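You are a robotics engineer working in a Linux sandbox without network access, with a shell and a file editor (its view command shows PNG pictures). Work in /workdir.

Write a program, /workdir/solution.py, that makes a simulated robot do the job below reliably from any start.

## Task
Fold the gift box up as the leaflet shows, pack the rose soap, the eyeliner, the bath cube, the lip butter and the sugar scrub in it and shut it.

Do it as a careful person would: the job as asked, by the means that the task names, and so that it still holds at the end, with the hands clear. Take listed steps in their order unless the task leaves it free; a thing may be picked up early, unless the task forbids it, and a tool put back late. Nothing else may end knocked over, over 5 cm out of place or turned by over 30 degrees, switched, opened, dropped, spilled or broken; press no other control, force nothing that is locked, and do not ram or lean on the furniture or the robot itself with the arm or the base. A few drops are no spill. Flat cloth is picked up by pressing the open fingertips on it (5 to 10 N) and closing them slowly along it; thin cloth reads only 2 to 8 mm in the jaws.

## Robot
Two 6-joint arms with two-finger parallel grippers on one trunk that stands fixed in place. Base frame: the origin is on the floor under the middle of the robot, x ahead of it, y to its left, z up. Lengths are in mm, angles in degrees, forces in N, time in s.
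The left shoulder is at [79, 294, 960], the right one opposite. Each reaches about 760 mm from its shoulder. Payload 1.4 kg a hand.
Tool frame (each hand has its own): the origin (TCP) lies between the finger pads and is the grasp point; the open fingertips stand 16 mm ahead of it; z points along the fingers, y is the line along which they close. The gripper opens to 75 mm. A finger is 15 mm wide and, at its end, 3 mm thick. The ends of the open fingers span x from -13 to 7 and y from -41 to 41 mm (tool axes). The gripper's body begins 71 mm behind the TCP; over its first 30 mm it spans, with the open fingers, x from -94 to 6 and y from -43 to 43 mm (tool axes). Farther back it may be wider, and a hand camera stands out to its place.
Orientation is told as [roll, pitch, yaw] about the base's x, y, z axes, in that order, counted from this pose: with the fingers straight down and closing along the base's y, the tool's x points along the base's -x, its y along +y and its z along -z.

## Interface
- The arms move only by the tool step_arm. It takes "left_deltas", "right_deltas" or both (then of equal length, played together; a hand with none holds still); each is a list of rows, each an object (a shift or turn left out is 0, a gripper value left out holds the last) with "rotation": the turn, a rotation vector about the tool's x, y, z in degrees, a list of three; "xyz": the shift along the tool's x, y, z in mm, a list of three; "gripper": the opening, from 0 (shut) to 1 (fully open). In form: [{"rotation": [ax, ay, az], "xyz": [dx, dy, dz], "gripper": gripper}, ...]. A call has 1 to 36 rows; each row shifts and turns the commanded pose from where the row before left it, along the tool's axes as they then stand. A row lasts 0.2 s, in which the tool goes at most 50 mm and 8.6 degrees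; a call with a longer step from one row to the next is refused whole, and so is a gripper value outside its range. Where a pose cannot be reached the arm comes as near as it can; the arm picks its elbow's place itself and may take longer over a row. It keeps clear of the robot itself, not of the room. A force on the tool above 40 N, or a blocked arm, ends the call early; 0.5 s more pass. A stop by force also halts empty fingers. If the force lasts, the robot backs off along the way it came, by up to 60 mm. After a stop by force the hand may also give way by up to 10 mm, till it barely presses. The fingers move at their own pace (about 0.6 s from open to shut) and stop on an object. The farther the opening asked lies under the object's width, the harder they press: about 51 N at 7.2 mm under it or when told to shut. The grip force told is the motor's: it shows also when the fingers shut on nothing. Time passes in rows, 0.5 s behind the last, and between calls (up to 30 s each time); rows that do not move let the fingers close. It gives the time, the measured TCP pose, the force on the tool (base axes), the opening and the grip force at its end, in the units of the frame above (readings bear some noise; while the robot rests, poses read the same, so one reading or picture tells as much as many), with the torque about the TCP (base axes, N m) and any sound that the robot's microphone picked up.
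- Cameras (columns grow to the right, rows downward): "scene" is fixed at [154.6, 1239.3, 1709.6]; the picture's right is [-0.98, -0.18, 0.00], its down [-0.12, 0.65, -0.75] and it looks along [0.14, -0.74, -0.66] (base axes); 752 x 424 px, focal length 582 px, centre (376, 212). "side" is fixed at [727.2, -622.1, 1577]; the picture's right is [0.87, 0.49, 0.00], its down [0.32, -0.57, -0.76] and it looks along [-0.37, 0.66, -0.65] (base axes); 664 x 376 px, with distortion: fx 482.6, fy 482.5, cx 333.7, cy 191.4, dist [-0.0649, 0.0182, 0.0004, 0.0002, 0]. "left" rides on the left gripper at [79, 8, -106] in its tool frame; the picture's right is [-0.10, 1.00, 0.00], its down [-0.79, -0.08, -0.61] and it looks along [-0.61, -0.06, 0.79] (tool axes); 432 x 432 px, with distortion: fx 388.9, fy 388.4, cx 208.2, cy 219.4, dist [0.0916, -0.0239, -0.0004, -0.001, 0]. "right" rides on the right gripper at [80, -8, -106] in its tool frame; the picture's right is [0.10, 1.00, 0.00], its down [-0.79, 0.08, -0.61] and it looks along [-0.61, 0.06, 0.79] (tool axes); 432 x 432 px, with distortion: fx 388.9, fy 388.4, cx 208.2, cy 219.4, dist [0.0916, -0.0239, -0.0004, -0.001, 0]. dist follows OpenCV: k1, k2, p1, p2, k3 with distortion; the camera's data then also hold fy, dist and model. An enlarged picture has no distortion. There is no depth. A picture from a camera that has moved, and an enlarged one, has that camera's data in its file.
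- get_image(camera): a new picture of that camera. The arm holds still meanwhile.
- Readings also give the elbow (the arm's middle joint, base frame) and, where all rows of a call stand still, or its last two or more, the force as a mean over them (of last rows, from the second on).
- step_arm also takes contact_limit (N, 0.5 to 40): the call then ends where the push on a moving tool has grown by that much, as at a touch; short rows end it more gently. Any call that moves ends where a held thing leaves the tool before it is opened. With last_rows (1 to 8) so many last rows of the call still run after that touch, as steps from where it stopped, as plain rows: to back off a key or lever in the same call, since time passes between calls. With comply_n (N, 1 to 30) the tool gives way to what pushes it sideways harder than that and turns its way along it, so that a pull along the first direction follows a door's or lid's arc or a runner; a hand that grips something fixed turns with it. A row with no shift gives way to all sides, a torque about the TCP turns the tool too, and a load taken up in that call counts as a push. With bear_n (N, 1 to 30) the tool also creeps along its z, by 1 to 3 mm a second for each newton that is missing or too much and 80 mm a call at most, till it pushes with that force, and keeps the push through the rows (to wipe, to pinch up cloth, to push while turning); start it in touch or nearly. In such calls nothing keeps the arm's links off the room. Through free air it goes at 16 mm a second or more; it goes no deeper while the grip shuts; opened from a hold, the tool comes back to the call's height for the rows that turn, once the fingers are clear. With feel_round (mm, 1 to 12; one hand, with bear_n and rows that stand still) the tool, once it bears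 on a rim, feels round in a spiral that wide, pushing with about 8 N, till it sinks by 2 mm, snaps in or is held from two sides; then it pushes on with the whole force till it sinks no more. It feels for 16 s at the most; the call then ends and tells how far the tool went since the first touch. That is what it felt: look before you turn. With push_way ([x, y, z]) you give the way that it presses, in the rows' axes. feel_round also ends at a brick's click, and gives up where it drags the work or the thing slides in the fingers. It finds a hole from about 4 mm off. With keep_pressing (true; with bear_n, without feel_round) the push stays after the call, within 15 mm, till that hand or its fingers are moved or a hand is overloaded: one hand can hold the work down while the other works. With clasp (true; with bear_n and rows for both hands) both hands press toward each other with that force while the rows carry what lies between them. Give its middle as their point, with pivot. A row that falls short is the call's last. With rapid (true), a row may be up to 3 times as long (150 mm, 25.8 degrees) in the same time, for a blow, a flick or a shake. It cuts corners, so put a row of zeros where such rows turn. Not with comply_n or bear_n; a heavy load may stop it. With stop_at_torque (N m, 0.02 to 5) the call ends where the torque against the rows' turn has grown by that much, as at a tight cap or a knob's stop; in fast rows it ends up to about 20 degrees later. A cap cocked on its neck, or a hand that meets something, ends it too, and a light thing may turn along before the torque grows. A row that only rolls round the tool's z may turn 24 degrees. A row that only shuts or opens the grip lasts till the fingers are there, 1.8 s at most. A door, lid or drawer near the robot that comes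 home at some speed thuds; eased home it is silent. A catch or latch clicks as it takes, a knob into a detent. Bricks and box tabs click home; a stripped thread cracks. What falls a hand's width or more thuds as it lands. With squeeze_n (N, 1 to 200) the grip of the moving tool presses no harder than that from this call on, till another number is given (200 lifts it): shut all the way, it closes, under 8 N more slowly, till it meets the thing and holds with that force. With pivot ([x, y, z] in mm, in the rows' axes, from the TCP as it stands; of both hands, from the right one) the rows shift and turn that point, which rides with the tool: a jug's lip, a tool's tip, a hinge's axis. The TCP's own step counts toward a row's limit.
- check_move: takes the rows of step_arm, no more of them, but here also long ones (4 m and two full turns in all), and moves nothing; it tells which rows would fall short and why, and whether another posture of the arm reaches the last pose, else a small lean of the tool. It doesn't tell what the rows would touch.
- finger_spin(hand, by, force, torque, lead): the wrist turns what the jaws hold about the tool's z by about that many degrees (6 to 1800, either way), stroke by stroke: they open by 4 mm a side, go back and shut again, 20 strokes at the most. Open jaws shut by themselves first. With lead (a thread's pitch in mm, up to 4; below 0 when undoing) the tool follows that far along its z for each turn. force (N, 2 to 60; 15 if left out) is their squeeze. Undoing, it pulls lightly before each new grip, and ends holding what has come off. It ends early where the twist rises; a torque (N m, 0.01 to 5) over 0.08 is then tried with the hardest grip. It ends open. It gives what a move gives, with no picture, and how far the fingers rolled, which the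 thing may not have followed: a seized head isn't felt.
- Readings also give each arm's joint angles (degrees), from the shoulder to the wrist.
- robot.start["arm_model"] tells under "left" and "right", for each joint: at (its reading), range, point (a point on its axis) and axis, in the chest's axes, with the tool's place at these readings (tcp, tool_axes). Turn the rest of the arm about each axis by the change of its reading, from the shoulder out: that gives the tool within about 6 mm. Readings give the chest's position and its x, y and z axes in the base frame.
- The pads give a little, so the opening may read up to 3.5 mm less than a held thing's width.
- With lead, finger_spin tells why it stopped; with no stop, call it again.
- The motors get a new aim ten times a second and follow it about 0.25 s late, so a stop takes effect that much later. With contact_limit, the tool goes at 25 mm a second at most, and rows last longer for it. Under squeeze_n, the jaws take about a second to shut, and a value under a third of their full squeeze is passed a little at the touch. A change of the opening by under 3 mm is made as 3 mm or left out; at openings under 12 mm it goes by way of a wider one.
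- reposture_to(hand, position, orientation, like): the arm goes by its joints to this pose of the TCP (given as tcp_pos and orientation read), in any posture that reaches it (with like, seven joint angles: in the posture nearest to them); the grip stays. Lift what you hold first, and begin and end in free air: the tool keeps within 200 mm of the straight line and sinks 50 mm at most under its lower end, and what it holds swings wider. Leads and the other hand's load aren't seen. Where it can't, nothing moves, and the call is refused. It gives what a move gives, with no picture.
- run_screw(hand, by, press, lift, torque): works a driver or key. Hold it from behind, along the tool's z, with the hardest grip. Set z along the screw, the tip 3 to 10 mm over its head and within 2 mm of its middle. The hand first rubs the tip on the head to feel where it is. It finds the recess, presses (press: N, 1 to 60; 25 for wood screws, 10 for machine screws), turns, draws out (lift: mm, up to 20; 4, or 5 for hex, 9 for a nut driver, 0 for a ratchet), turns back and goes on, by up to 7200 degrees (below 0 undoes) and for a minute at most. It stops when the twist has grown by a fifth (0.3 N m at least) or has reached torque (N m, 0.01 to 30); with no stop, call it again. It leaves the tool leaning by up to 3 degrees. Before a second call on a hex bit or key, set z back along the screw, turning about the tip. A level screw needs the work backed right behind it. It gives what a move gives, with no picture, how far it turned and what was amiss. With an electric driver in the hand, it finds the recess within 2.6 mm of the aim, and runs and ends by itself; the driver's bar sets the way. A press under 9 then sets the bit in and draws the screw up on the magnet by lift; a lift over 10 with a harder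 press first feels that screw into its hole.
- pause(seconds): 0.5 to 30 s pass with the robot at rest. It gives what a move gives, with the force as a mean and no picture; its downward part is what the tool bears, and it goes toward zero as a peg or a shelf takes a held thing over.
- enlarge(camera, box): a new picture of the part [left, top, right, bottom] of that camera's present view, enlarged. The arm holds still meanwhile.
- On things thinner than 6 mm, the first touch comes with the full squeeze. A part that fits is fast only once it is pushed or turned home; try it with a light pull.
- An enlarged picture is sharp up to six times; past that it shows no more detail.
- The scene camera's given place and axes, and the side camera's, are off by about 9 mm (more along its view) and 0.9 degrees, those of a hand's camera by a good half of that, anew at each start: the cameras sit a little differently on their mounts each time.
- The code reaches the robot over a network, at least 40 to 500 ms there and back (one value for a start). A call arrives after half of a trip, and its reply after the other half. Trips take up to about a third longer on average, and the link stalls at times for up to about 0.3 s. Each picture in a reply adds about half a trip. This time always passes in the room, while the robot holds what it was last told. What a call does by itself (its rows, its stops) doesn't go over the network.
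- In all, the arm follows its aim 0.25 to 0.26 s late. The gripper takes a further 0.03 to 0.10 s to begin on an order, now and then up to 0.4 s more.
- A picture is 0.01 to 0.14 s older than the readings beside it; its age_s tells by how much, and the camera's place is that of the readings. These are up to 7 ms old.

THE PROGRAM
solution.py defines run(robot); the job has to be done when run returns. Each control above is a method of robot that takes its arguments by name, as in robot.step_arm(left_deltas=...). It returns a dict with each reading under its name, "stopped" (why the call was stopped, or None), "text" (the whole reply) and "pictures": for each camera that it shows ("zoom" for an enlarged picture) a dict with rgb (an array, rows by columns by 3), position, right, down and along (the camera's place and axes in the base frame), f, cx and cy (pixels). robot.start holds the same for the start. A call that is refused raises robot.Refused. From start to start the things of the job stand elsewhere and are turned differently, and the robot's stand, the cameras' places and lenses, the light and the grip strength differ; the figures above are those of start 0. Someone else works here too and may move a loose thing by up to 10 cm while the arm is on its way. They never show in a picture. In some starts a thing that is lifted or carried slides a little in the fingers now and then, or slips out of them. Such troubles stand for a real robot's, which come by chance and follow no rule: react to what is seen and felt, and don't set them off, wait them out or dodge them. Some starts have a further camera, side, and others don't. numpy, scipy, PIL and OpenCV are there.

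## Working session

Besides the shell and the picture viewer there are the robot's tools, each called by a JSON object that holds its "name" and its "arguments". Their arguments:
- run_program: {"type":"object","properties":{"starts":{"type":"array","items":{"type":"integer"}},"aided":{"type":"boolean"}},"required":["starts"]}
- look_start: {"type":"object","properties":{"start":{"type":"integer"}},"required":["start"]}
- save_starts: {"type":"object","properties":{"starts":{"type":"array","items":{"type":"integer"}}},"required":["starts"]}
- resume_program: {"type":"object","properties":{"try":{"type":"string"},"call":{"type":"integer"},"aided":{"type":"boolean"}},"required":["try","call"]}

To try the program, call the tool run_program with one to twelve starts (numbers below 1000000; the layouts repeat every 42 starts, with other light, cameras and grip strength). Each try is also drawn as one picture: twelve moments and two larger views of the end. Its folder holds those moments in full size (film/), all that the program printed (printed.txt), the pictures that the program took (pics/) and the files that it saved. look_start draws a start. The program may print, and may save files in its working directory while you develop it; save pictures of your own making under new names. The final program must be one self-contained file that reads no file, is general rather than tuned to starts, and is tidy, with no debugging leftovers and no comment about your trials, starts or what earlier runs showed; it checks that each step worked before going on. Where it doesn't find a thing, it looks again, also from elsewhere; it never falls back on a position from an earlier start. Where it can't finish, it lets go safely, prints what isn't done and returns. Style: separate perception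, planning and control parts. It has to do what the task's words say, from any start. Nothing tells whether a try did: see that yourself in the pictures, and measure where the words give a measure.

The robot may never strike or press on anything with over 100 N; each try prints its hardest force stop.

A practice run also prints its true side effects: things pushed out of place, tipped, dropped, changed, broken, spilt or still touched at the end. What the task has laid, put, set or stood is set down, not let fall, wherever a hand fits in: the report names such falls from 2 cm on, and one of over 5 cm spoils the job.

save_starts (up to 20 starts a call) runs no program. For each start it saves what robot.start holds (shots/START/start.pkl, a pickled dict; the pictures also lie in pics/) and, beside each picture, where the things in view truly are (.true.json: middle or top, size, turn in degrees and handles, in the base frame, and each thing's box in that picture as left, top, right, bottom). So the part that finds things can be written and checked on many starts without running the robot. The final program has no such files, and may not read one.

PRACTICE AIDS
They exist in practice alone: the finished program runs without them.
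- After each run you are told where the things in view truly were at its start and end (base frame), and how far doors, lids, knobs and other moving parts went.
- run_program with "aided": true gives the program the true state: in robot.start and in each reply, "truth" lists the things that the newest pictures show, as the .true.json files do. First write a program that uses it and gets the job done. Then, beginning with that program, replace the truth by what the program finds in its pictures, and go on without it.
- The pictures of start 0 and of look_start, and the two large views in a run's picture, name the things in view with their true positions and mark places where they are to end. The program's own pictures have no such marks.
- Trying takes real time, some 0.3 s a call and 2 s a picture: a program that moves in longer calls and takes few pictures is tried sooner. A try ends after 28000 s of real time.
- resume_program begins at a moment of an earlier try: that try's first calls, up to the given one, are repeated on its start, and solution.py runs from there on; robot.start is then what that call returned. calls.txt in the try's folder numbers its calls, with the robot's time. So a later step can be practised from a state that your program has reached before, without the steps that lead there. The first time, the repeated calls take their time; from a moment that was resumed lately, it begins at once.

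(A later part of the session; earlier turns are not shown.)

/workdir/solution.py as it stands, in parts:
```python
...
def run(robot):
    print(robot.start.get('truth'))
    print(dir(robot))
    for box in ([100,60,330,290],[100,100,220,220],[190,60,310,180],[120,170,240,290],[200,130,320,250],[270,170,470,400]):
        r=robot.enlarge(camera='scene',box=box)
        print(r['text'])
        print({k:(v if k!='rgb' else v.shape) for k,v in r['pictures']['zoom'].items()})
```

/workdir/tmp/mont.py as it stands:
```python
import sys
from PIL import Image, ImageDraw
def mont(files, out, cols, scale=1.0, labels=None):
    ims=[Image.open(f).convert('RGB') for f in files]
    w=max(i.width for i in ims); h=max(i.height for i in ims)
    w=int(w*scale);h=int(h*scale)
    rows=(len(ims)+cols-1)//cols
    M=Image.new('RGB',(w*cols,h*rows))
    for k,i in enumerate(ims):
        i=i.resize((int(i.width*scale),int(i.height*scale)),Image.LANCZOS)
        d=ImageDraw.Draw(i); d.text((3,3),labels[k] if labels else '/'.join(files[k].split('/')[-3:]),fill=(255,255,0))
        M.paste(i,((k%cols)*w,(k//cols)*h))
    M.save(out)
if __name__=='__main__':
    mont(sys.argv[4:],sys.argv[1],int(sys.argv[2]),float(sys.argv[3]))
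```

{"name": "run_program", "arguments": {"starts": [3], "aided": true}}

```text
start 3: the program ran to its end; ended at 4 s after 6 calls; force stops 0; side effects: none; picture: runs/004_start3/film.png
truly, at the start (base frame, mm): gift box middle [347.0, 72.0, 741.0], turned 8.0 degrees; rose soap middle [217.0, -102.0, 750.0], turned -18.0 degrees; gift box inside top [347.0, 73.0, 743.0], turned 8.0 degrees; eyeliner middle [316.0, -255.0, 749.0], turned 136.0 degrees; bath cube middle [550.0, -141.0, 750.0], turned 22.0 degrees; lip butter middle [236.0, -191.0, 749.0], turned -2.0 degrees; sugar scrub middle [479.0, -177.0, 750.0], turned -180.0 degrees; gift box left side middle [240.0, 56.0, 741.0], turned to -0.0 degrees (shut 90.0, open 0.0); gift box left front ear middle [256.0, -55.0, 741.0], turned to -0.0 degrees (shut 90.0, open 0.0); gift box front wall middle [363.0, -40.0, 741.0], turned to -0.0 degrees (shut 90.0, open 0.0); gift box wall top middle [368.0, -70.0, 741.0], turned to -0.0 degrees (shut 90.0, open 0.0); gift box inner wall middle [372.0, -99.0, 741.0], turned to -0.0 degrees (shut 90.0, open 0.0); gift box left back ear middle [224.0, 167.0, 741.0], turned to 0.0 degrees (shut 90.0, open 0.0); gift box back wall middle [331.0, 184.0, 741.0], turned to -0.0 degrees (shut 90.0, open 0.0); gift box right side middle [454.0, 87.0, 741.0], turned to -0.0 degrees (shut 90.0, open 0.0); gift box right front ear middle [470.0, -24.0, 741.0], turned to -0.0 degrees (shut 90.0, open 0.0)
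truly, at the end (base frame, mm): gift box middle [347.0, 72.0, 741.0], turned 8.0 degrees; rose soap middle [217.0, -102.0, 750.0], turned -18.0 degrees; gift box inside top [347.0, 73.0, 743.0], turned 8.0 degrees; eyeliner middle [316.0, -255.0, 749.0], turned 136.0 degrees; bath cube middle [550.0, -141.0, 750.0], turned 22.0 degrees; lip butter middle [236.0, -191.0, 749.0], turned -2.0 degrees; sugar scrub middle [479.0, -177.0, 750.0], turned -180.0 degrees; gift box left side middle [240.0, 56.0, 741.0], turned to -0.0 degrees (shut 90.0, open 0.0); gift box left front ear middle [256.0, -55.0, 741.0], turned to -0.0 degrees (shut 90.0, open 0.0); gift box front wall middle [363.0, -40.0, 741.0], turned to -0.0 degrees (shut 90.0, open 0.0); gift box wall top middle [368.0, -70.0, 741.0], turned to -0.0 degrees (shut 90.0, open 0.0); gift box inner wall middle [372.0, -99.0, 741.0], turned to -0.0 degrees (shut 90.0, open 0.0); gift box left back ear middle [224.0, 167.0, 741.0], turned to 0.0 degrees (shut 90.0, open 0.0); gift box back wall middle [331.0, 184.0, 741.0], turned to -0.0 degrees (shut 90.0, open 0.0); gift box right side middle [454.0, 87.0, 741.0], turned to -0.0 degrees (shut 90.0, open 0.0); gift box right front ear middle [470.0, -24.0, 741.0], turned to -0.0 degrees (shut 90.0, open 0.0)
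truly, parts that move: gift box left side turns from 90 (shut) to 0 (open) degrees: -0 at the start, -0 to -0 on the way, -0 at the end; gift box left front ear turns from 90 (shut) to 0 (open) degrees: -0 at the start, -0 to -0 on the way, -0 at the end; gift box front wall turns from 90 (shut) to 0 (open) degrees: -0 at the start, -0 to -0 on the way, -0 at the end; gift box wall top turns from 90 (shut) to 0 (open) degrees: -0 at the start, -0 to -0 on the way, -0 at the end; gift box inner wall turns from 90 (shut) to 0 (open) degrees: -0 at the start, -0 to -0 on the way, -0 at the end; gift box left back ear turns from 90 (shut) to 0 (open) degrees: 0 at the start, 0 to 0 on the way, 0 at the end; gift box back wall turns from 90 (shut) to 0 (open) degrees: -0 at the start, -0 to -0 on the way, -0 at the end; gift box right side turns from 90 (shut) to 0 (open) degrees: -0 at the start, -0 to -0 on the way, -0 at the end
t front ear', 'centre': [470.0, -24.0, 741.0], 'handles': [[469.0, -47.0, 741.0]], 'moves': 'turns', 'axis': [-0.99, -0.14, 0.0], 'pivot': [467.0, 5.0, 741.0], 'now': -0.0, 'shut_open': [90.0, 0.0]}]
['Refused', '__class__', '__copy__', '__deepcopy__', '__delattr__', '__dict__', '__dir__', '__doc__', '__eq__', '__firstlineno__', '__format__', '__ge__', '__getattr__', '__getattribute__', '__getstate__', '__gt__', '__hash__', '__init__', '__init_subclass__', '__le__', '__lt__', '__module__', '__ne__', '__new__', '__reduce__', '__reduce_ex__', '__repr__', '__setattr__', '__sizeof__', '__static_attributes__', '__str__', '__subclasshook__', '__weakref__', '_answer', '_n', 'start']
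1.84 times; it has an f, cx and cy of its own
{'position': array([  81.8,  711.4, 1400.2]), 'right': array([-0.9068, -0.4216,  0.    ]), 'down': array([-0.2797,  0.6016, -0.7482]), 'along': array([ 0.3154, -0.6785, -0.6635]), 'f': 780.7, 'cx': 672.8, 'cy': 280.2, 'age_s': 0.04, 'rgb': (424, 752, 3)}
3.53 times; it has an f, cx and cy of its own
{'position': array([  81.8,  711.4, 1400.2]), 'right': array([-0.9068, -0.4216,  0.    ]), 'down': array([-0.2797,  0.6016, -0.7482]), 'along': array([ 0.3154, -0.6785, -0.6635]), 'f': 1496.3, 'cx': 1139.2, 'cy': 395.7, 'age_s': 0.041, 'rgb': (424, 752, 3)}
3.53 times; it has an f, cx and cy of its own
{'position': array([  81.8,  711.4, 1400.2]), 'right': array([-0.9068, -0.4216,  0.    ]), 'down': array([-0.2797,  0.6016, -0.7482]), 'along': array([ 0.3154, -0.6785, -0.6635]), 'f': 1496.3, 'cx': 821.2, 'cy': 537.1, 'age_s': 0.053, 'rgb': (424, 752, 3)}
3.53 times; it has an f, cx and cy of its own
{'position': array([  81.8,  711.4, 1400.2]), 'right': array([-0.9068, -0.4216,  0.    ]), 'down': array([-0.2797,  0.6016, -0.7482]), 'along': array([ 0.3154, -0.6785, -0.6635]), 'f': 1496.3, 'cx': 1068.5, 'cy': 148.4, 'age_s': 0.05, 'rgb': (424, 752, 3)}
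3.53 times; it has an f, cx and cy of its own
{'position': array([  81.8,  711.4, 1400.2]), 'right': array([-0.9068, -0.4216,  0.    ]), 'down': array([-0.2797,  0.6016, -0.7482]), 'along': array([ 0.3154, -0.6785, -0.6635]), 'f': 1496.3, 'cx': 785.9, 'cy': 289.7, 'age_s': 0.051, 'rgb': (424, 752, 3)}
1.84 times; it has an f, cx and cy of its own
{'position': array([  81.8,  711.4, 1400.2]), 'right': array([-0.9068, -0.4216,  0.    ]), 'down': array([-0.2797,  0.6016, -0.7482]), 'along': array([ 0.3154, -0.6785, -0.6635]), 'f': 780.7, 'cx': 387.1, 'cy': 77.4, 'age_s': 0.052, 'rgb': (424, 752, 3)}
```

```bash
cd /workdir; ls -R runs/004_start3; cat runs/004_start3/calls.txt; python3 tmp/mont.py tmp/m.png 2 1.25 runs/004_start3/pics/*zoom*.png
```

```text
runs/004_start3:
calls.txt
film
film.png
pics
printed.txt
solution.py

runs/004_start3/film:
00_0s.png
01_0s.png
02_0s.png
03_0s.png
04_0s.png
05_0s.png
06_4s.png
07_4s.png
08_4s.png
09_4s.png
10_4s.png
11_4s.png

runs/004_start3/pics:
000_left.json
000_left.png
000_right.json
000_right.png
000_scene.json
000_scene.png
000_side.json
000_side.png
001_zoom.json
001_zoom.png
002_zoom.json
002_zoom.png
003_zoom.json
003_zoom.png
004_zoom.json
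004_zoom.png
005_zoom.json
005_zoom.png
006_zoom.json
006_zoom.png
1 0.3 s enlarge
2 1.0 s enlarge
3 1.7 s enlarge
4 2.5 s enlarge
5 3.2 s enlarge
6 3.9 s enlarge
```

View /workdir/tmp/m.png

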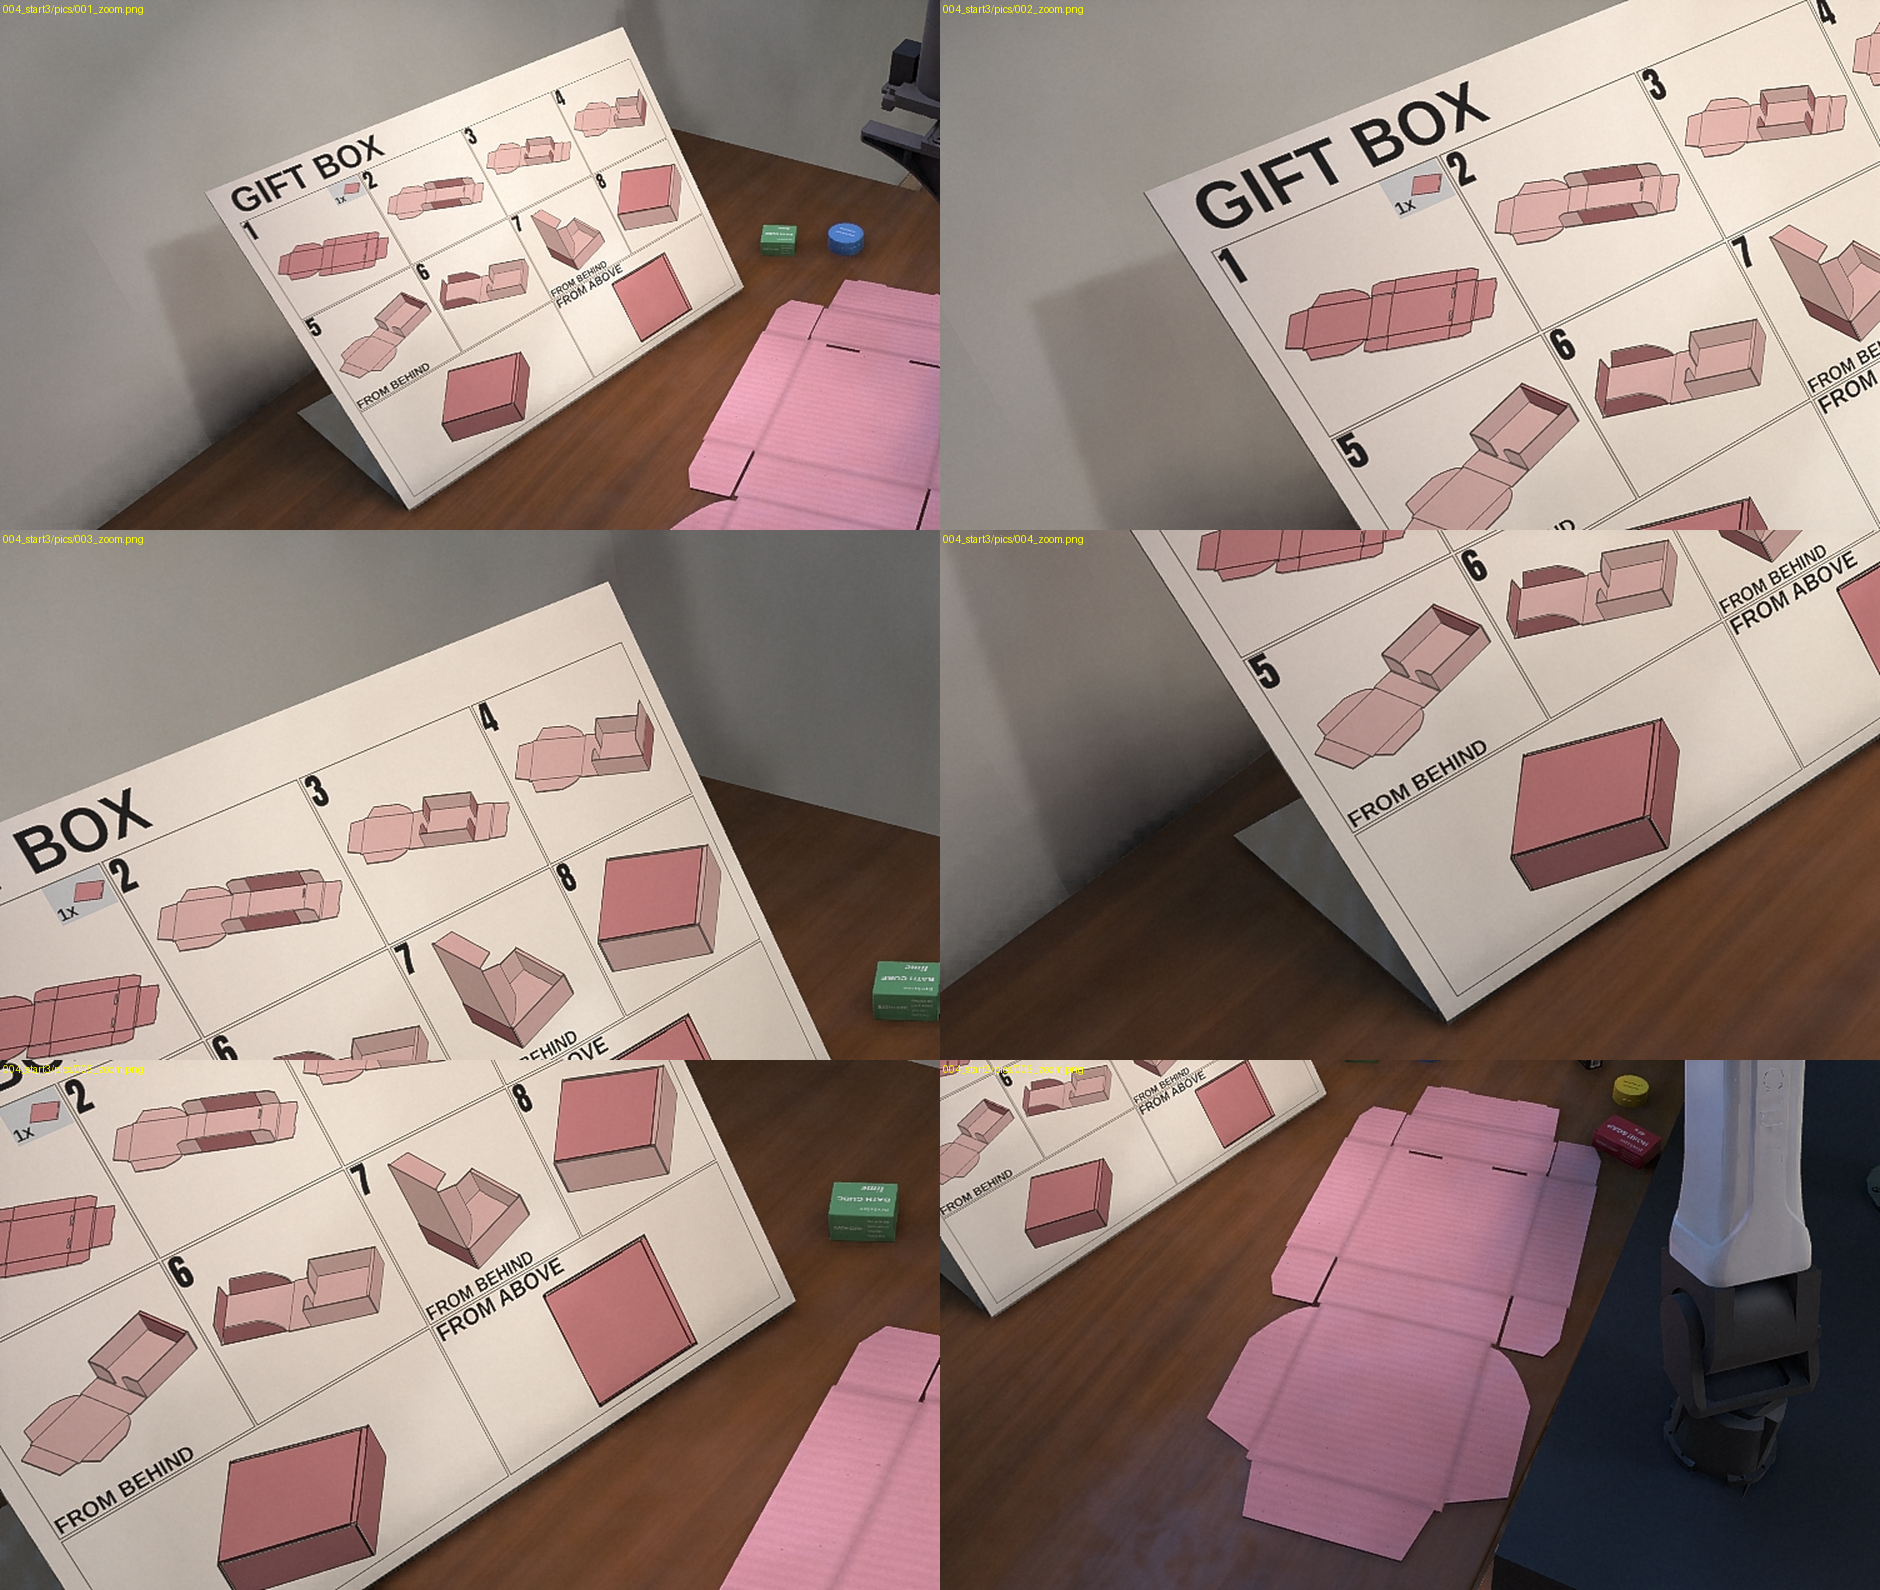

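```bash
cd /workdir; python3 - <<'E'
import json,pickle,glob,numpy as np,collections
acc=collections.defaultdict(list)
for s in range(46):
    T={}
    for f in glob.glob(f'shots/{s}/pics/*.true.json'):
        for t in json.load(open(f))['things']: T[t['name']]=t
    b=T['gift box']
    ax=np.array(T['gift box front wall']['axis']) if 'gift box front wall' in T else None
    a=np.radians(b['yaw'])
    R=np.array([[np.cos(a),-np.sin(a),0],[np.sin(a),np.cos(a),0],[0,0,1]])
    c=np.array(b['centre']);c[2]=740
    for n,t in T.items():
        if 'gift' in n:
            for k in ('centre','pivot','top'):
                if k in t: acc[n,k].append(R.T@(np.array(t[k])-c))
            if 'handles' in t: acc[n,'h'].append(R.T@(np.array(t['handles'][0])-c))
            if 'axis' in t: acc[n,'axis'].append(R.T@np.array(t['axis']))
            if 'shut_open' in t: acc[n,'so'].append(t['shut_open'])
        else:
            acc[n,'size'].append(t['size'])
for k,v in sorted(acc.items()):
    v=np.array(v);print(k,len(v),v.mean(0).round(1),v.std(0).round(1))
E
python3 tmp/mont.py tmp/m.png 3 0.95 $(for i in 0 1 2 3 4 5 6 7 8 9 10 11; do echo shots/$i/pics/000_side.png; done)
```

```text
('bath cube', 'size') 46 [40. 36. 20.] [0. 0. 0.]
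('eyeliner', 'size') 46 [75. 20. 18.] [0. 0. 0.]
('gift box', 'centre') 46 [0. 0. 1.] [0. 0. 0.]
('gift box back wall', 'axis') 46 [1. 0. 0.] [0. 0. 0.]
('gift box back wall', 'centre') 46 [ -0.  113.3   1. ] [0.6 0.3 0. ]
('gift box back wall', 'pivot') 46 [ 0.  86.8  1. ] [0.5 0.4 0. ]
('gift box back wall', 'so') 46 [90.  0.] [0. 0.]
('gift box front wall', 'axis') 46 [-1. -0.  0.] [0. 0. 0.]
('gift box front wall', 'centre') 46 [ 1.000e-01 -1.133e+02  1.000e+00] [0.7 0.4 0. ]
('gift box front wall', 'pivot') 46 [  0.  -86.5   1. ] [0.6 0.4 0. ]
('gift box front wall', 'so') 46 [90.  0.] [0. 0.]
('gift box inner wall', 'axis') 45 [-1. -0.  0.] [0. 0. 0.]
('gift box inner wall', 'centre') 45 [  -0.  -172.6    1. ] [1.1 0.4 0. ]
('gift box inner wall', 'h') 45 [   0.  -190.7    1. ] [1.  0.4 0. ]
('gift box inner wall', 'pivot') 45 [  -0.  -146.3    1. ] [0.9 0.4 0. ]
('gift box inner wall', 'so') 45 [90.  0.] [0. 0.]
('gift box inside', 'top') 46 [0.  1.7 3. ] [0.4 0.5 0. ]
('gift box left back ear', 'axis') 44 [1. 0. 0.] [0. 0. 0.]
('gift box left back ear', 'centre') 44 [-108.   112.5    1. ] [0.6 0.7 0. ]
('gift box left back ear', 'h') 44 [-97.4 135.2   1. ] [0.8 0.7 0. ]
('gift box left back ear', 'pivot') 44 [-108.8   83.2    1. ] [0.5 0.7 0. ]
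('gift box left back ear', 'so') 44 [90.  0.] [0. 0.]
('gift box left front ear', 'axis') 46 [-1. -0.  0.] [0. 0. 0.]
('gift box left front ear', 'centre') 46 [-108.  -112.5    1. ] [0.7 0.7 0. ]
('gift box left front ear', 'h') 46 [ -97.5 -135.1    1. ] [0.9 0.7 0. ]
('gift box left front ear', 'pivot') 46 [-108.7  -83.1    1. ] [0.6 0.7 0. ]
('gift box left front ear', 'so') 46 [90.  0.] [0. 0.]
('gift box left lid wing', 'axis') 9 [-0.  1.  0.] [0. 0. 0.]
('gift box left lid wing', 'centre') 9 [-97.5 225.    1. ] [1.1 0.6 0. ]
('gift box left lid wing', 'h') 9 [-113.8  237.3    1. ] [1.1 0.8 0. ]
('gift box left lid wing', 'pivot') 9 [-76.8 221.5   1. ] [1.2 0.4 0. ]
('gift box left lid wing', 'so') 9 [90.  0.] [0. 0.]
('gift box left side', 'axis') 46 [-0.  1.  0.] [0. 0. 0.]
('gift box left side', 'centre') 46 [-108.2    0.     1. ] [0.4 0.7 0. ]
('gift box left side', 'pivot') 46 [-81.5   0.1   1. ] [0.4 0.6 0. ]
('gift box left side', 'so') 46 [90.  0.] [0. 0.]
('gift box lid', 'axis') 2 [1. 0. 0.] [0. 0. 0.]
('gift box lid', 'centre') 2 [ -0.7 221.2   1. ] [0.5 0.  0. ]
('gift box lid', 'pivot') 2 [1.000e-01 1.395e+02 1.000e+00] [0.  0.4 0. ]
('gift box lid', 'so') 2 [90.  0.] [0. 0.]
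('gift box right back ear', 'axis') 3 [ 1. -0.  0.] [0. 0. 0.]
('gift box right back ear', 'centre') 3 [107.5 113.    1. ] [0.5 0.7 0. ]
('gift box right back ear', 'h') 3 [103.5 135.6   1. ] [0.8 0.5 0. ]
('gift box right back ear', 'pivot') 3 [108.6  83.5   1. ] [0.3 1.1 0. ]
('gift box right back ear', 'so') 3 [90.  0.] [0. 0.]
('gift box right front ear', 'axis') 37 [-1.  0.  0.] [0. 0. 0.]
('gift box right front ear', 'centre') 37 [ 108.1 -112.5    1. ] [0.8 0.6 0. ]
('gift box right front ear', 'h') 37 [ 103.7 -135.1    1. ] [0.9 0.7 0. ]
('gift box right front ear', 'pivot') 37 [108.8 -83.1   1. ] [0.7 0.7 0. ]
('gift box right front ear', 'so') 37 [90.  0.] [0. 0.]
('gift box right side', 'axis') 44 [-0. -1.  0.] [0. 0. 0.]
('gift box right side', 'centre') 44 [ 1.081e+02 -1.000e-01  1.000e+00] [0.4 0.7 0. ]
('gift box right side', 'pivot') 44 [81.4  0.   1. ] [0.4 0.6 0. ]
('gift box right side', 'so') 44 [90.  0.] [0. 0.]
('gift box wall top', 'axis') 46 [-1. -0.  0.] [0. 0. 0.]
('gift box wall top', 'centre') 46 [ 1.000e-01 -1.431e+02  1.000e+00] [0.9 0.4 0. ]
('gift box wall top', 'pivot') 46 [  -0.  -139.5    1. ] [0.8 0.4 0. ]
('gift box wall top', 'so') 46 [90.  0.] [0. 0.]
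('lip butter', 'size') 46 [38. 38. 19.] [0. 0. 0.]
('rose soap', 'size') 46 [60. 40. 20.] [0. 0. 0.]
('sugar scrub', 'size') 46 [42. 42. 20.] [0. 0. 0.]
```

View /workdir/tmp/m.png

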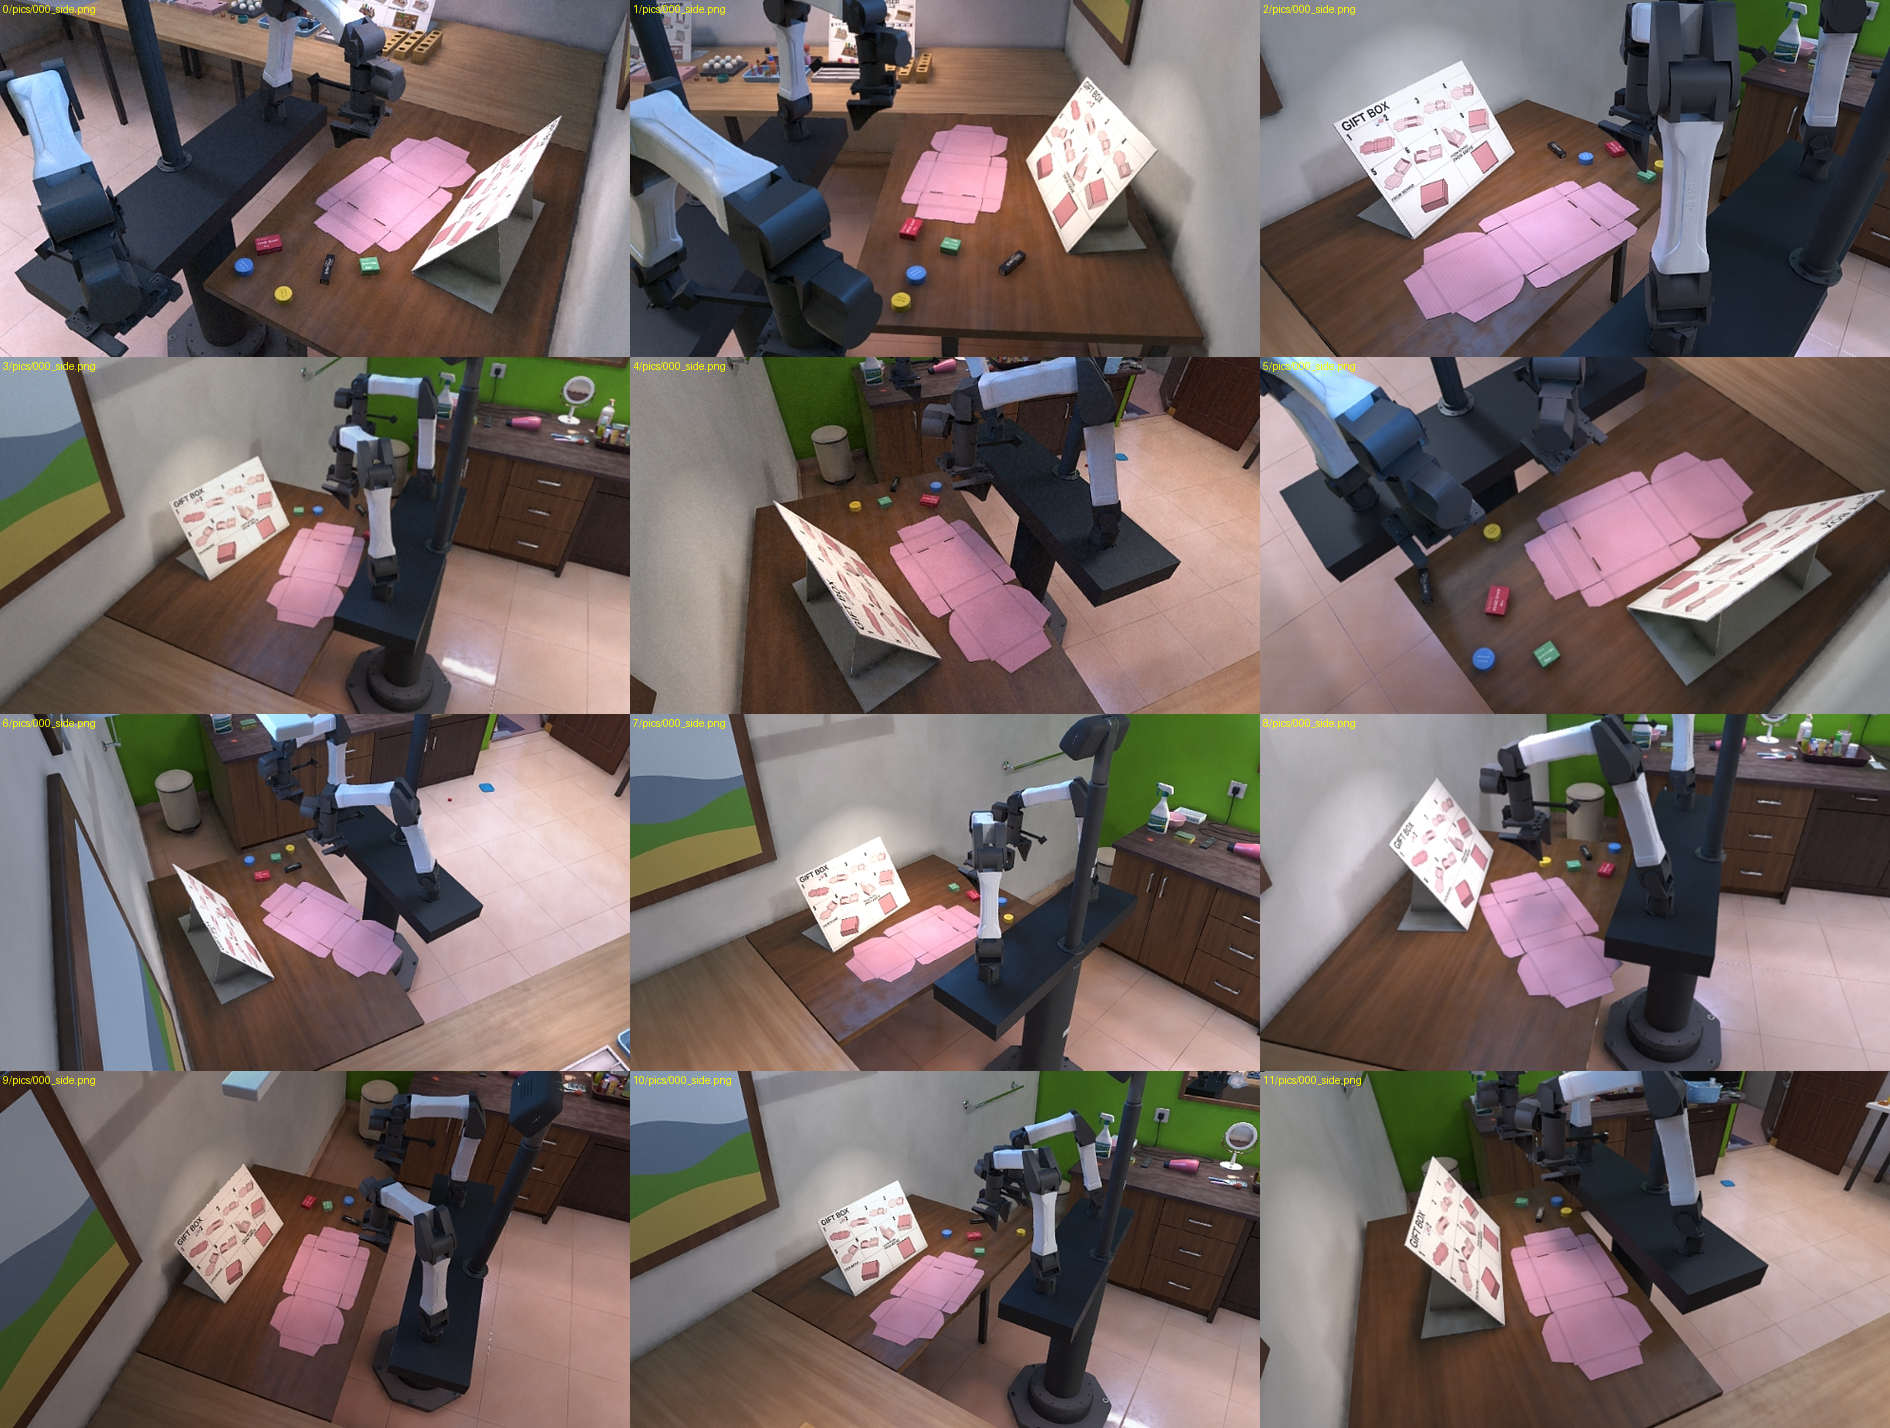

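```bash
cd /workdir; which gcc g++ cc clang; python3 -c "import cv2,scipy,numpy,PIL;print(cv2.__version__,scipy.__version__,numpy.__version__,PIL.__version__)"; python3 -c "import matplotlib" ; cat > tmp/util.py <<'E'
import json,pickle,glob,numpy as np,cv2
from PIL import Image
def load_pic(png):
    c=json.load(open(png[:-4]+'.json'))
    c={k:(np.array(v) if isinstance(v,list) else v) for k,v in c.items()}
    c['rgb']=np.array(Image.open(png).convert('RGB'))
    return c
def proj(c,P):
    P=np.asarray(P,float)-c['position']
    z=P@c['along'];x=P@c['right']/z;y=P@c['down']/z
    if 'dist' in c:
        k1,k2,p1,p2,k3=c['dist'];r2=x*x+y*y
        g=1+k1*r2+k2*r2**2+k3*r2**3
        x,y=x*g+2*p1*x*y+p2*(r2+2*x*x),y*g+p1*(r2+2*y*y)+2*p2*x*y
    return np.stack([c['f']*x+c['cx'],c.get('fy',c['f'])*y+c['cy']],-1)
def truth(s):
    T={}
    for f in glob.glob(f'/workdir/shots/{s}/pics/*.true.json'):
        for t in json.load(open(f))['things']: T[t['name']]=t
    return T
def start(s): return pickle.load(open(f'/workdir/shots/{s}/start.pkl','rb'))
def rect(c,x0,x1,y0,y1,res,z=740):
    xs=np.arange(x1,x0,-res);ys=np.arange(y1,y0,-res)
    X,Y=np.meshgrid(xs,ys,indexing='ij')
    uv=proj(c,np.stack([X,Y,np.full_like(X,z)],-1)).astype(np.float32)
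    return cv2.remap(c['rgb'],uv[...,0],uv[...,1],cv2.INTER_LINEAR)
E
python3 - <<'E'
import sys;sys.path.insert(0,'tmp')
from util import *
for part,rng in enumerate((range(0,21),range(21,42))):
    ims=[]
    for s in rng:
        st=start(s)
        best=None
        for n in ('scene','side'):
            if n not in st['pictures']: continue
            c=st['pictures'][n]
            sc=-c['along'][2]
            if best is None or sc>best[0]: best=(sc,c)
        im=rect(best[1],0.,1000.,-500.,900.,3.).copy()
        for y in (-300,300): cv2.circle(im,(int((900-y)/3),int((1000-60)/3)),4,(0,255,0),-1); cv2.circle(im,(int((900-y)/3),int((1000-60)/3)),int(536/3),(0,255,0),1)
        cv2.putText(im,str(s),(5,20),0,0.7,(255,255,0),2)
        ims.append(im)
    while len(ims)%4: ims.append(np.zeros_like(ims[0]))
    M=np.vstack([np.hstack(ims[i:i+4]) for i in range(0,len(ims),4)])
    Image.fromarray(M).save(f'tmp/lay{part}.png')
print([s for s in range(46) if 'side' not in start(s)['pictures']])
E
```

```text
4.12.0 1.16.1 2.3.5 12.3.0
[]which: no gcc in (/usr/local/sbin:/usr/local/bin:/usr/sbin:/usr/bin:/sbin:/bin)
which: no g++ in (/usr/local/sbin:/usr/local/bin:/usr/sbin:/usr/bin:/sbin:/bin)
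which: no cc in (/usr/local/sbin:/usr/local/bin:/usr/sbin:/usr/bin:/sbin:/bin)
which: no clang in (/usr/local/sbin:/usr/local/bin:/usr/sbin:/usr/bin:/sbin:/bin)
Traceback (most recent call last):
  File "<string>", line 1, in <module>
    import matplotlib
ModuleNotFoundError: No module named 'matplotlib'
```

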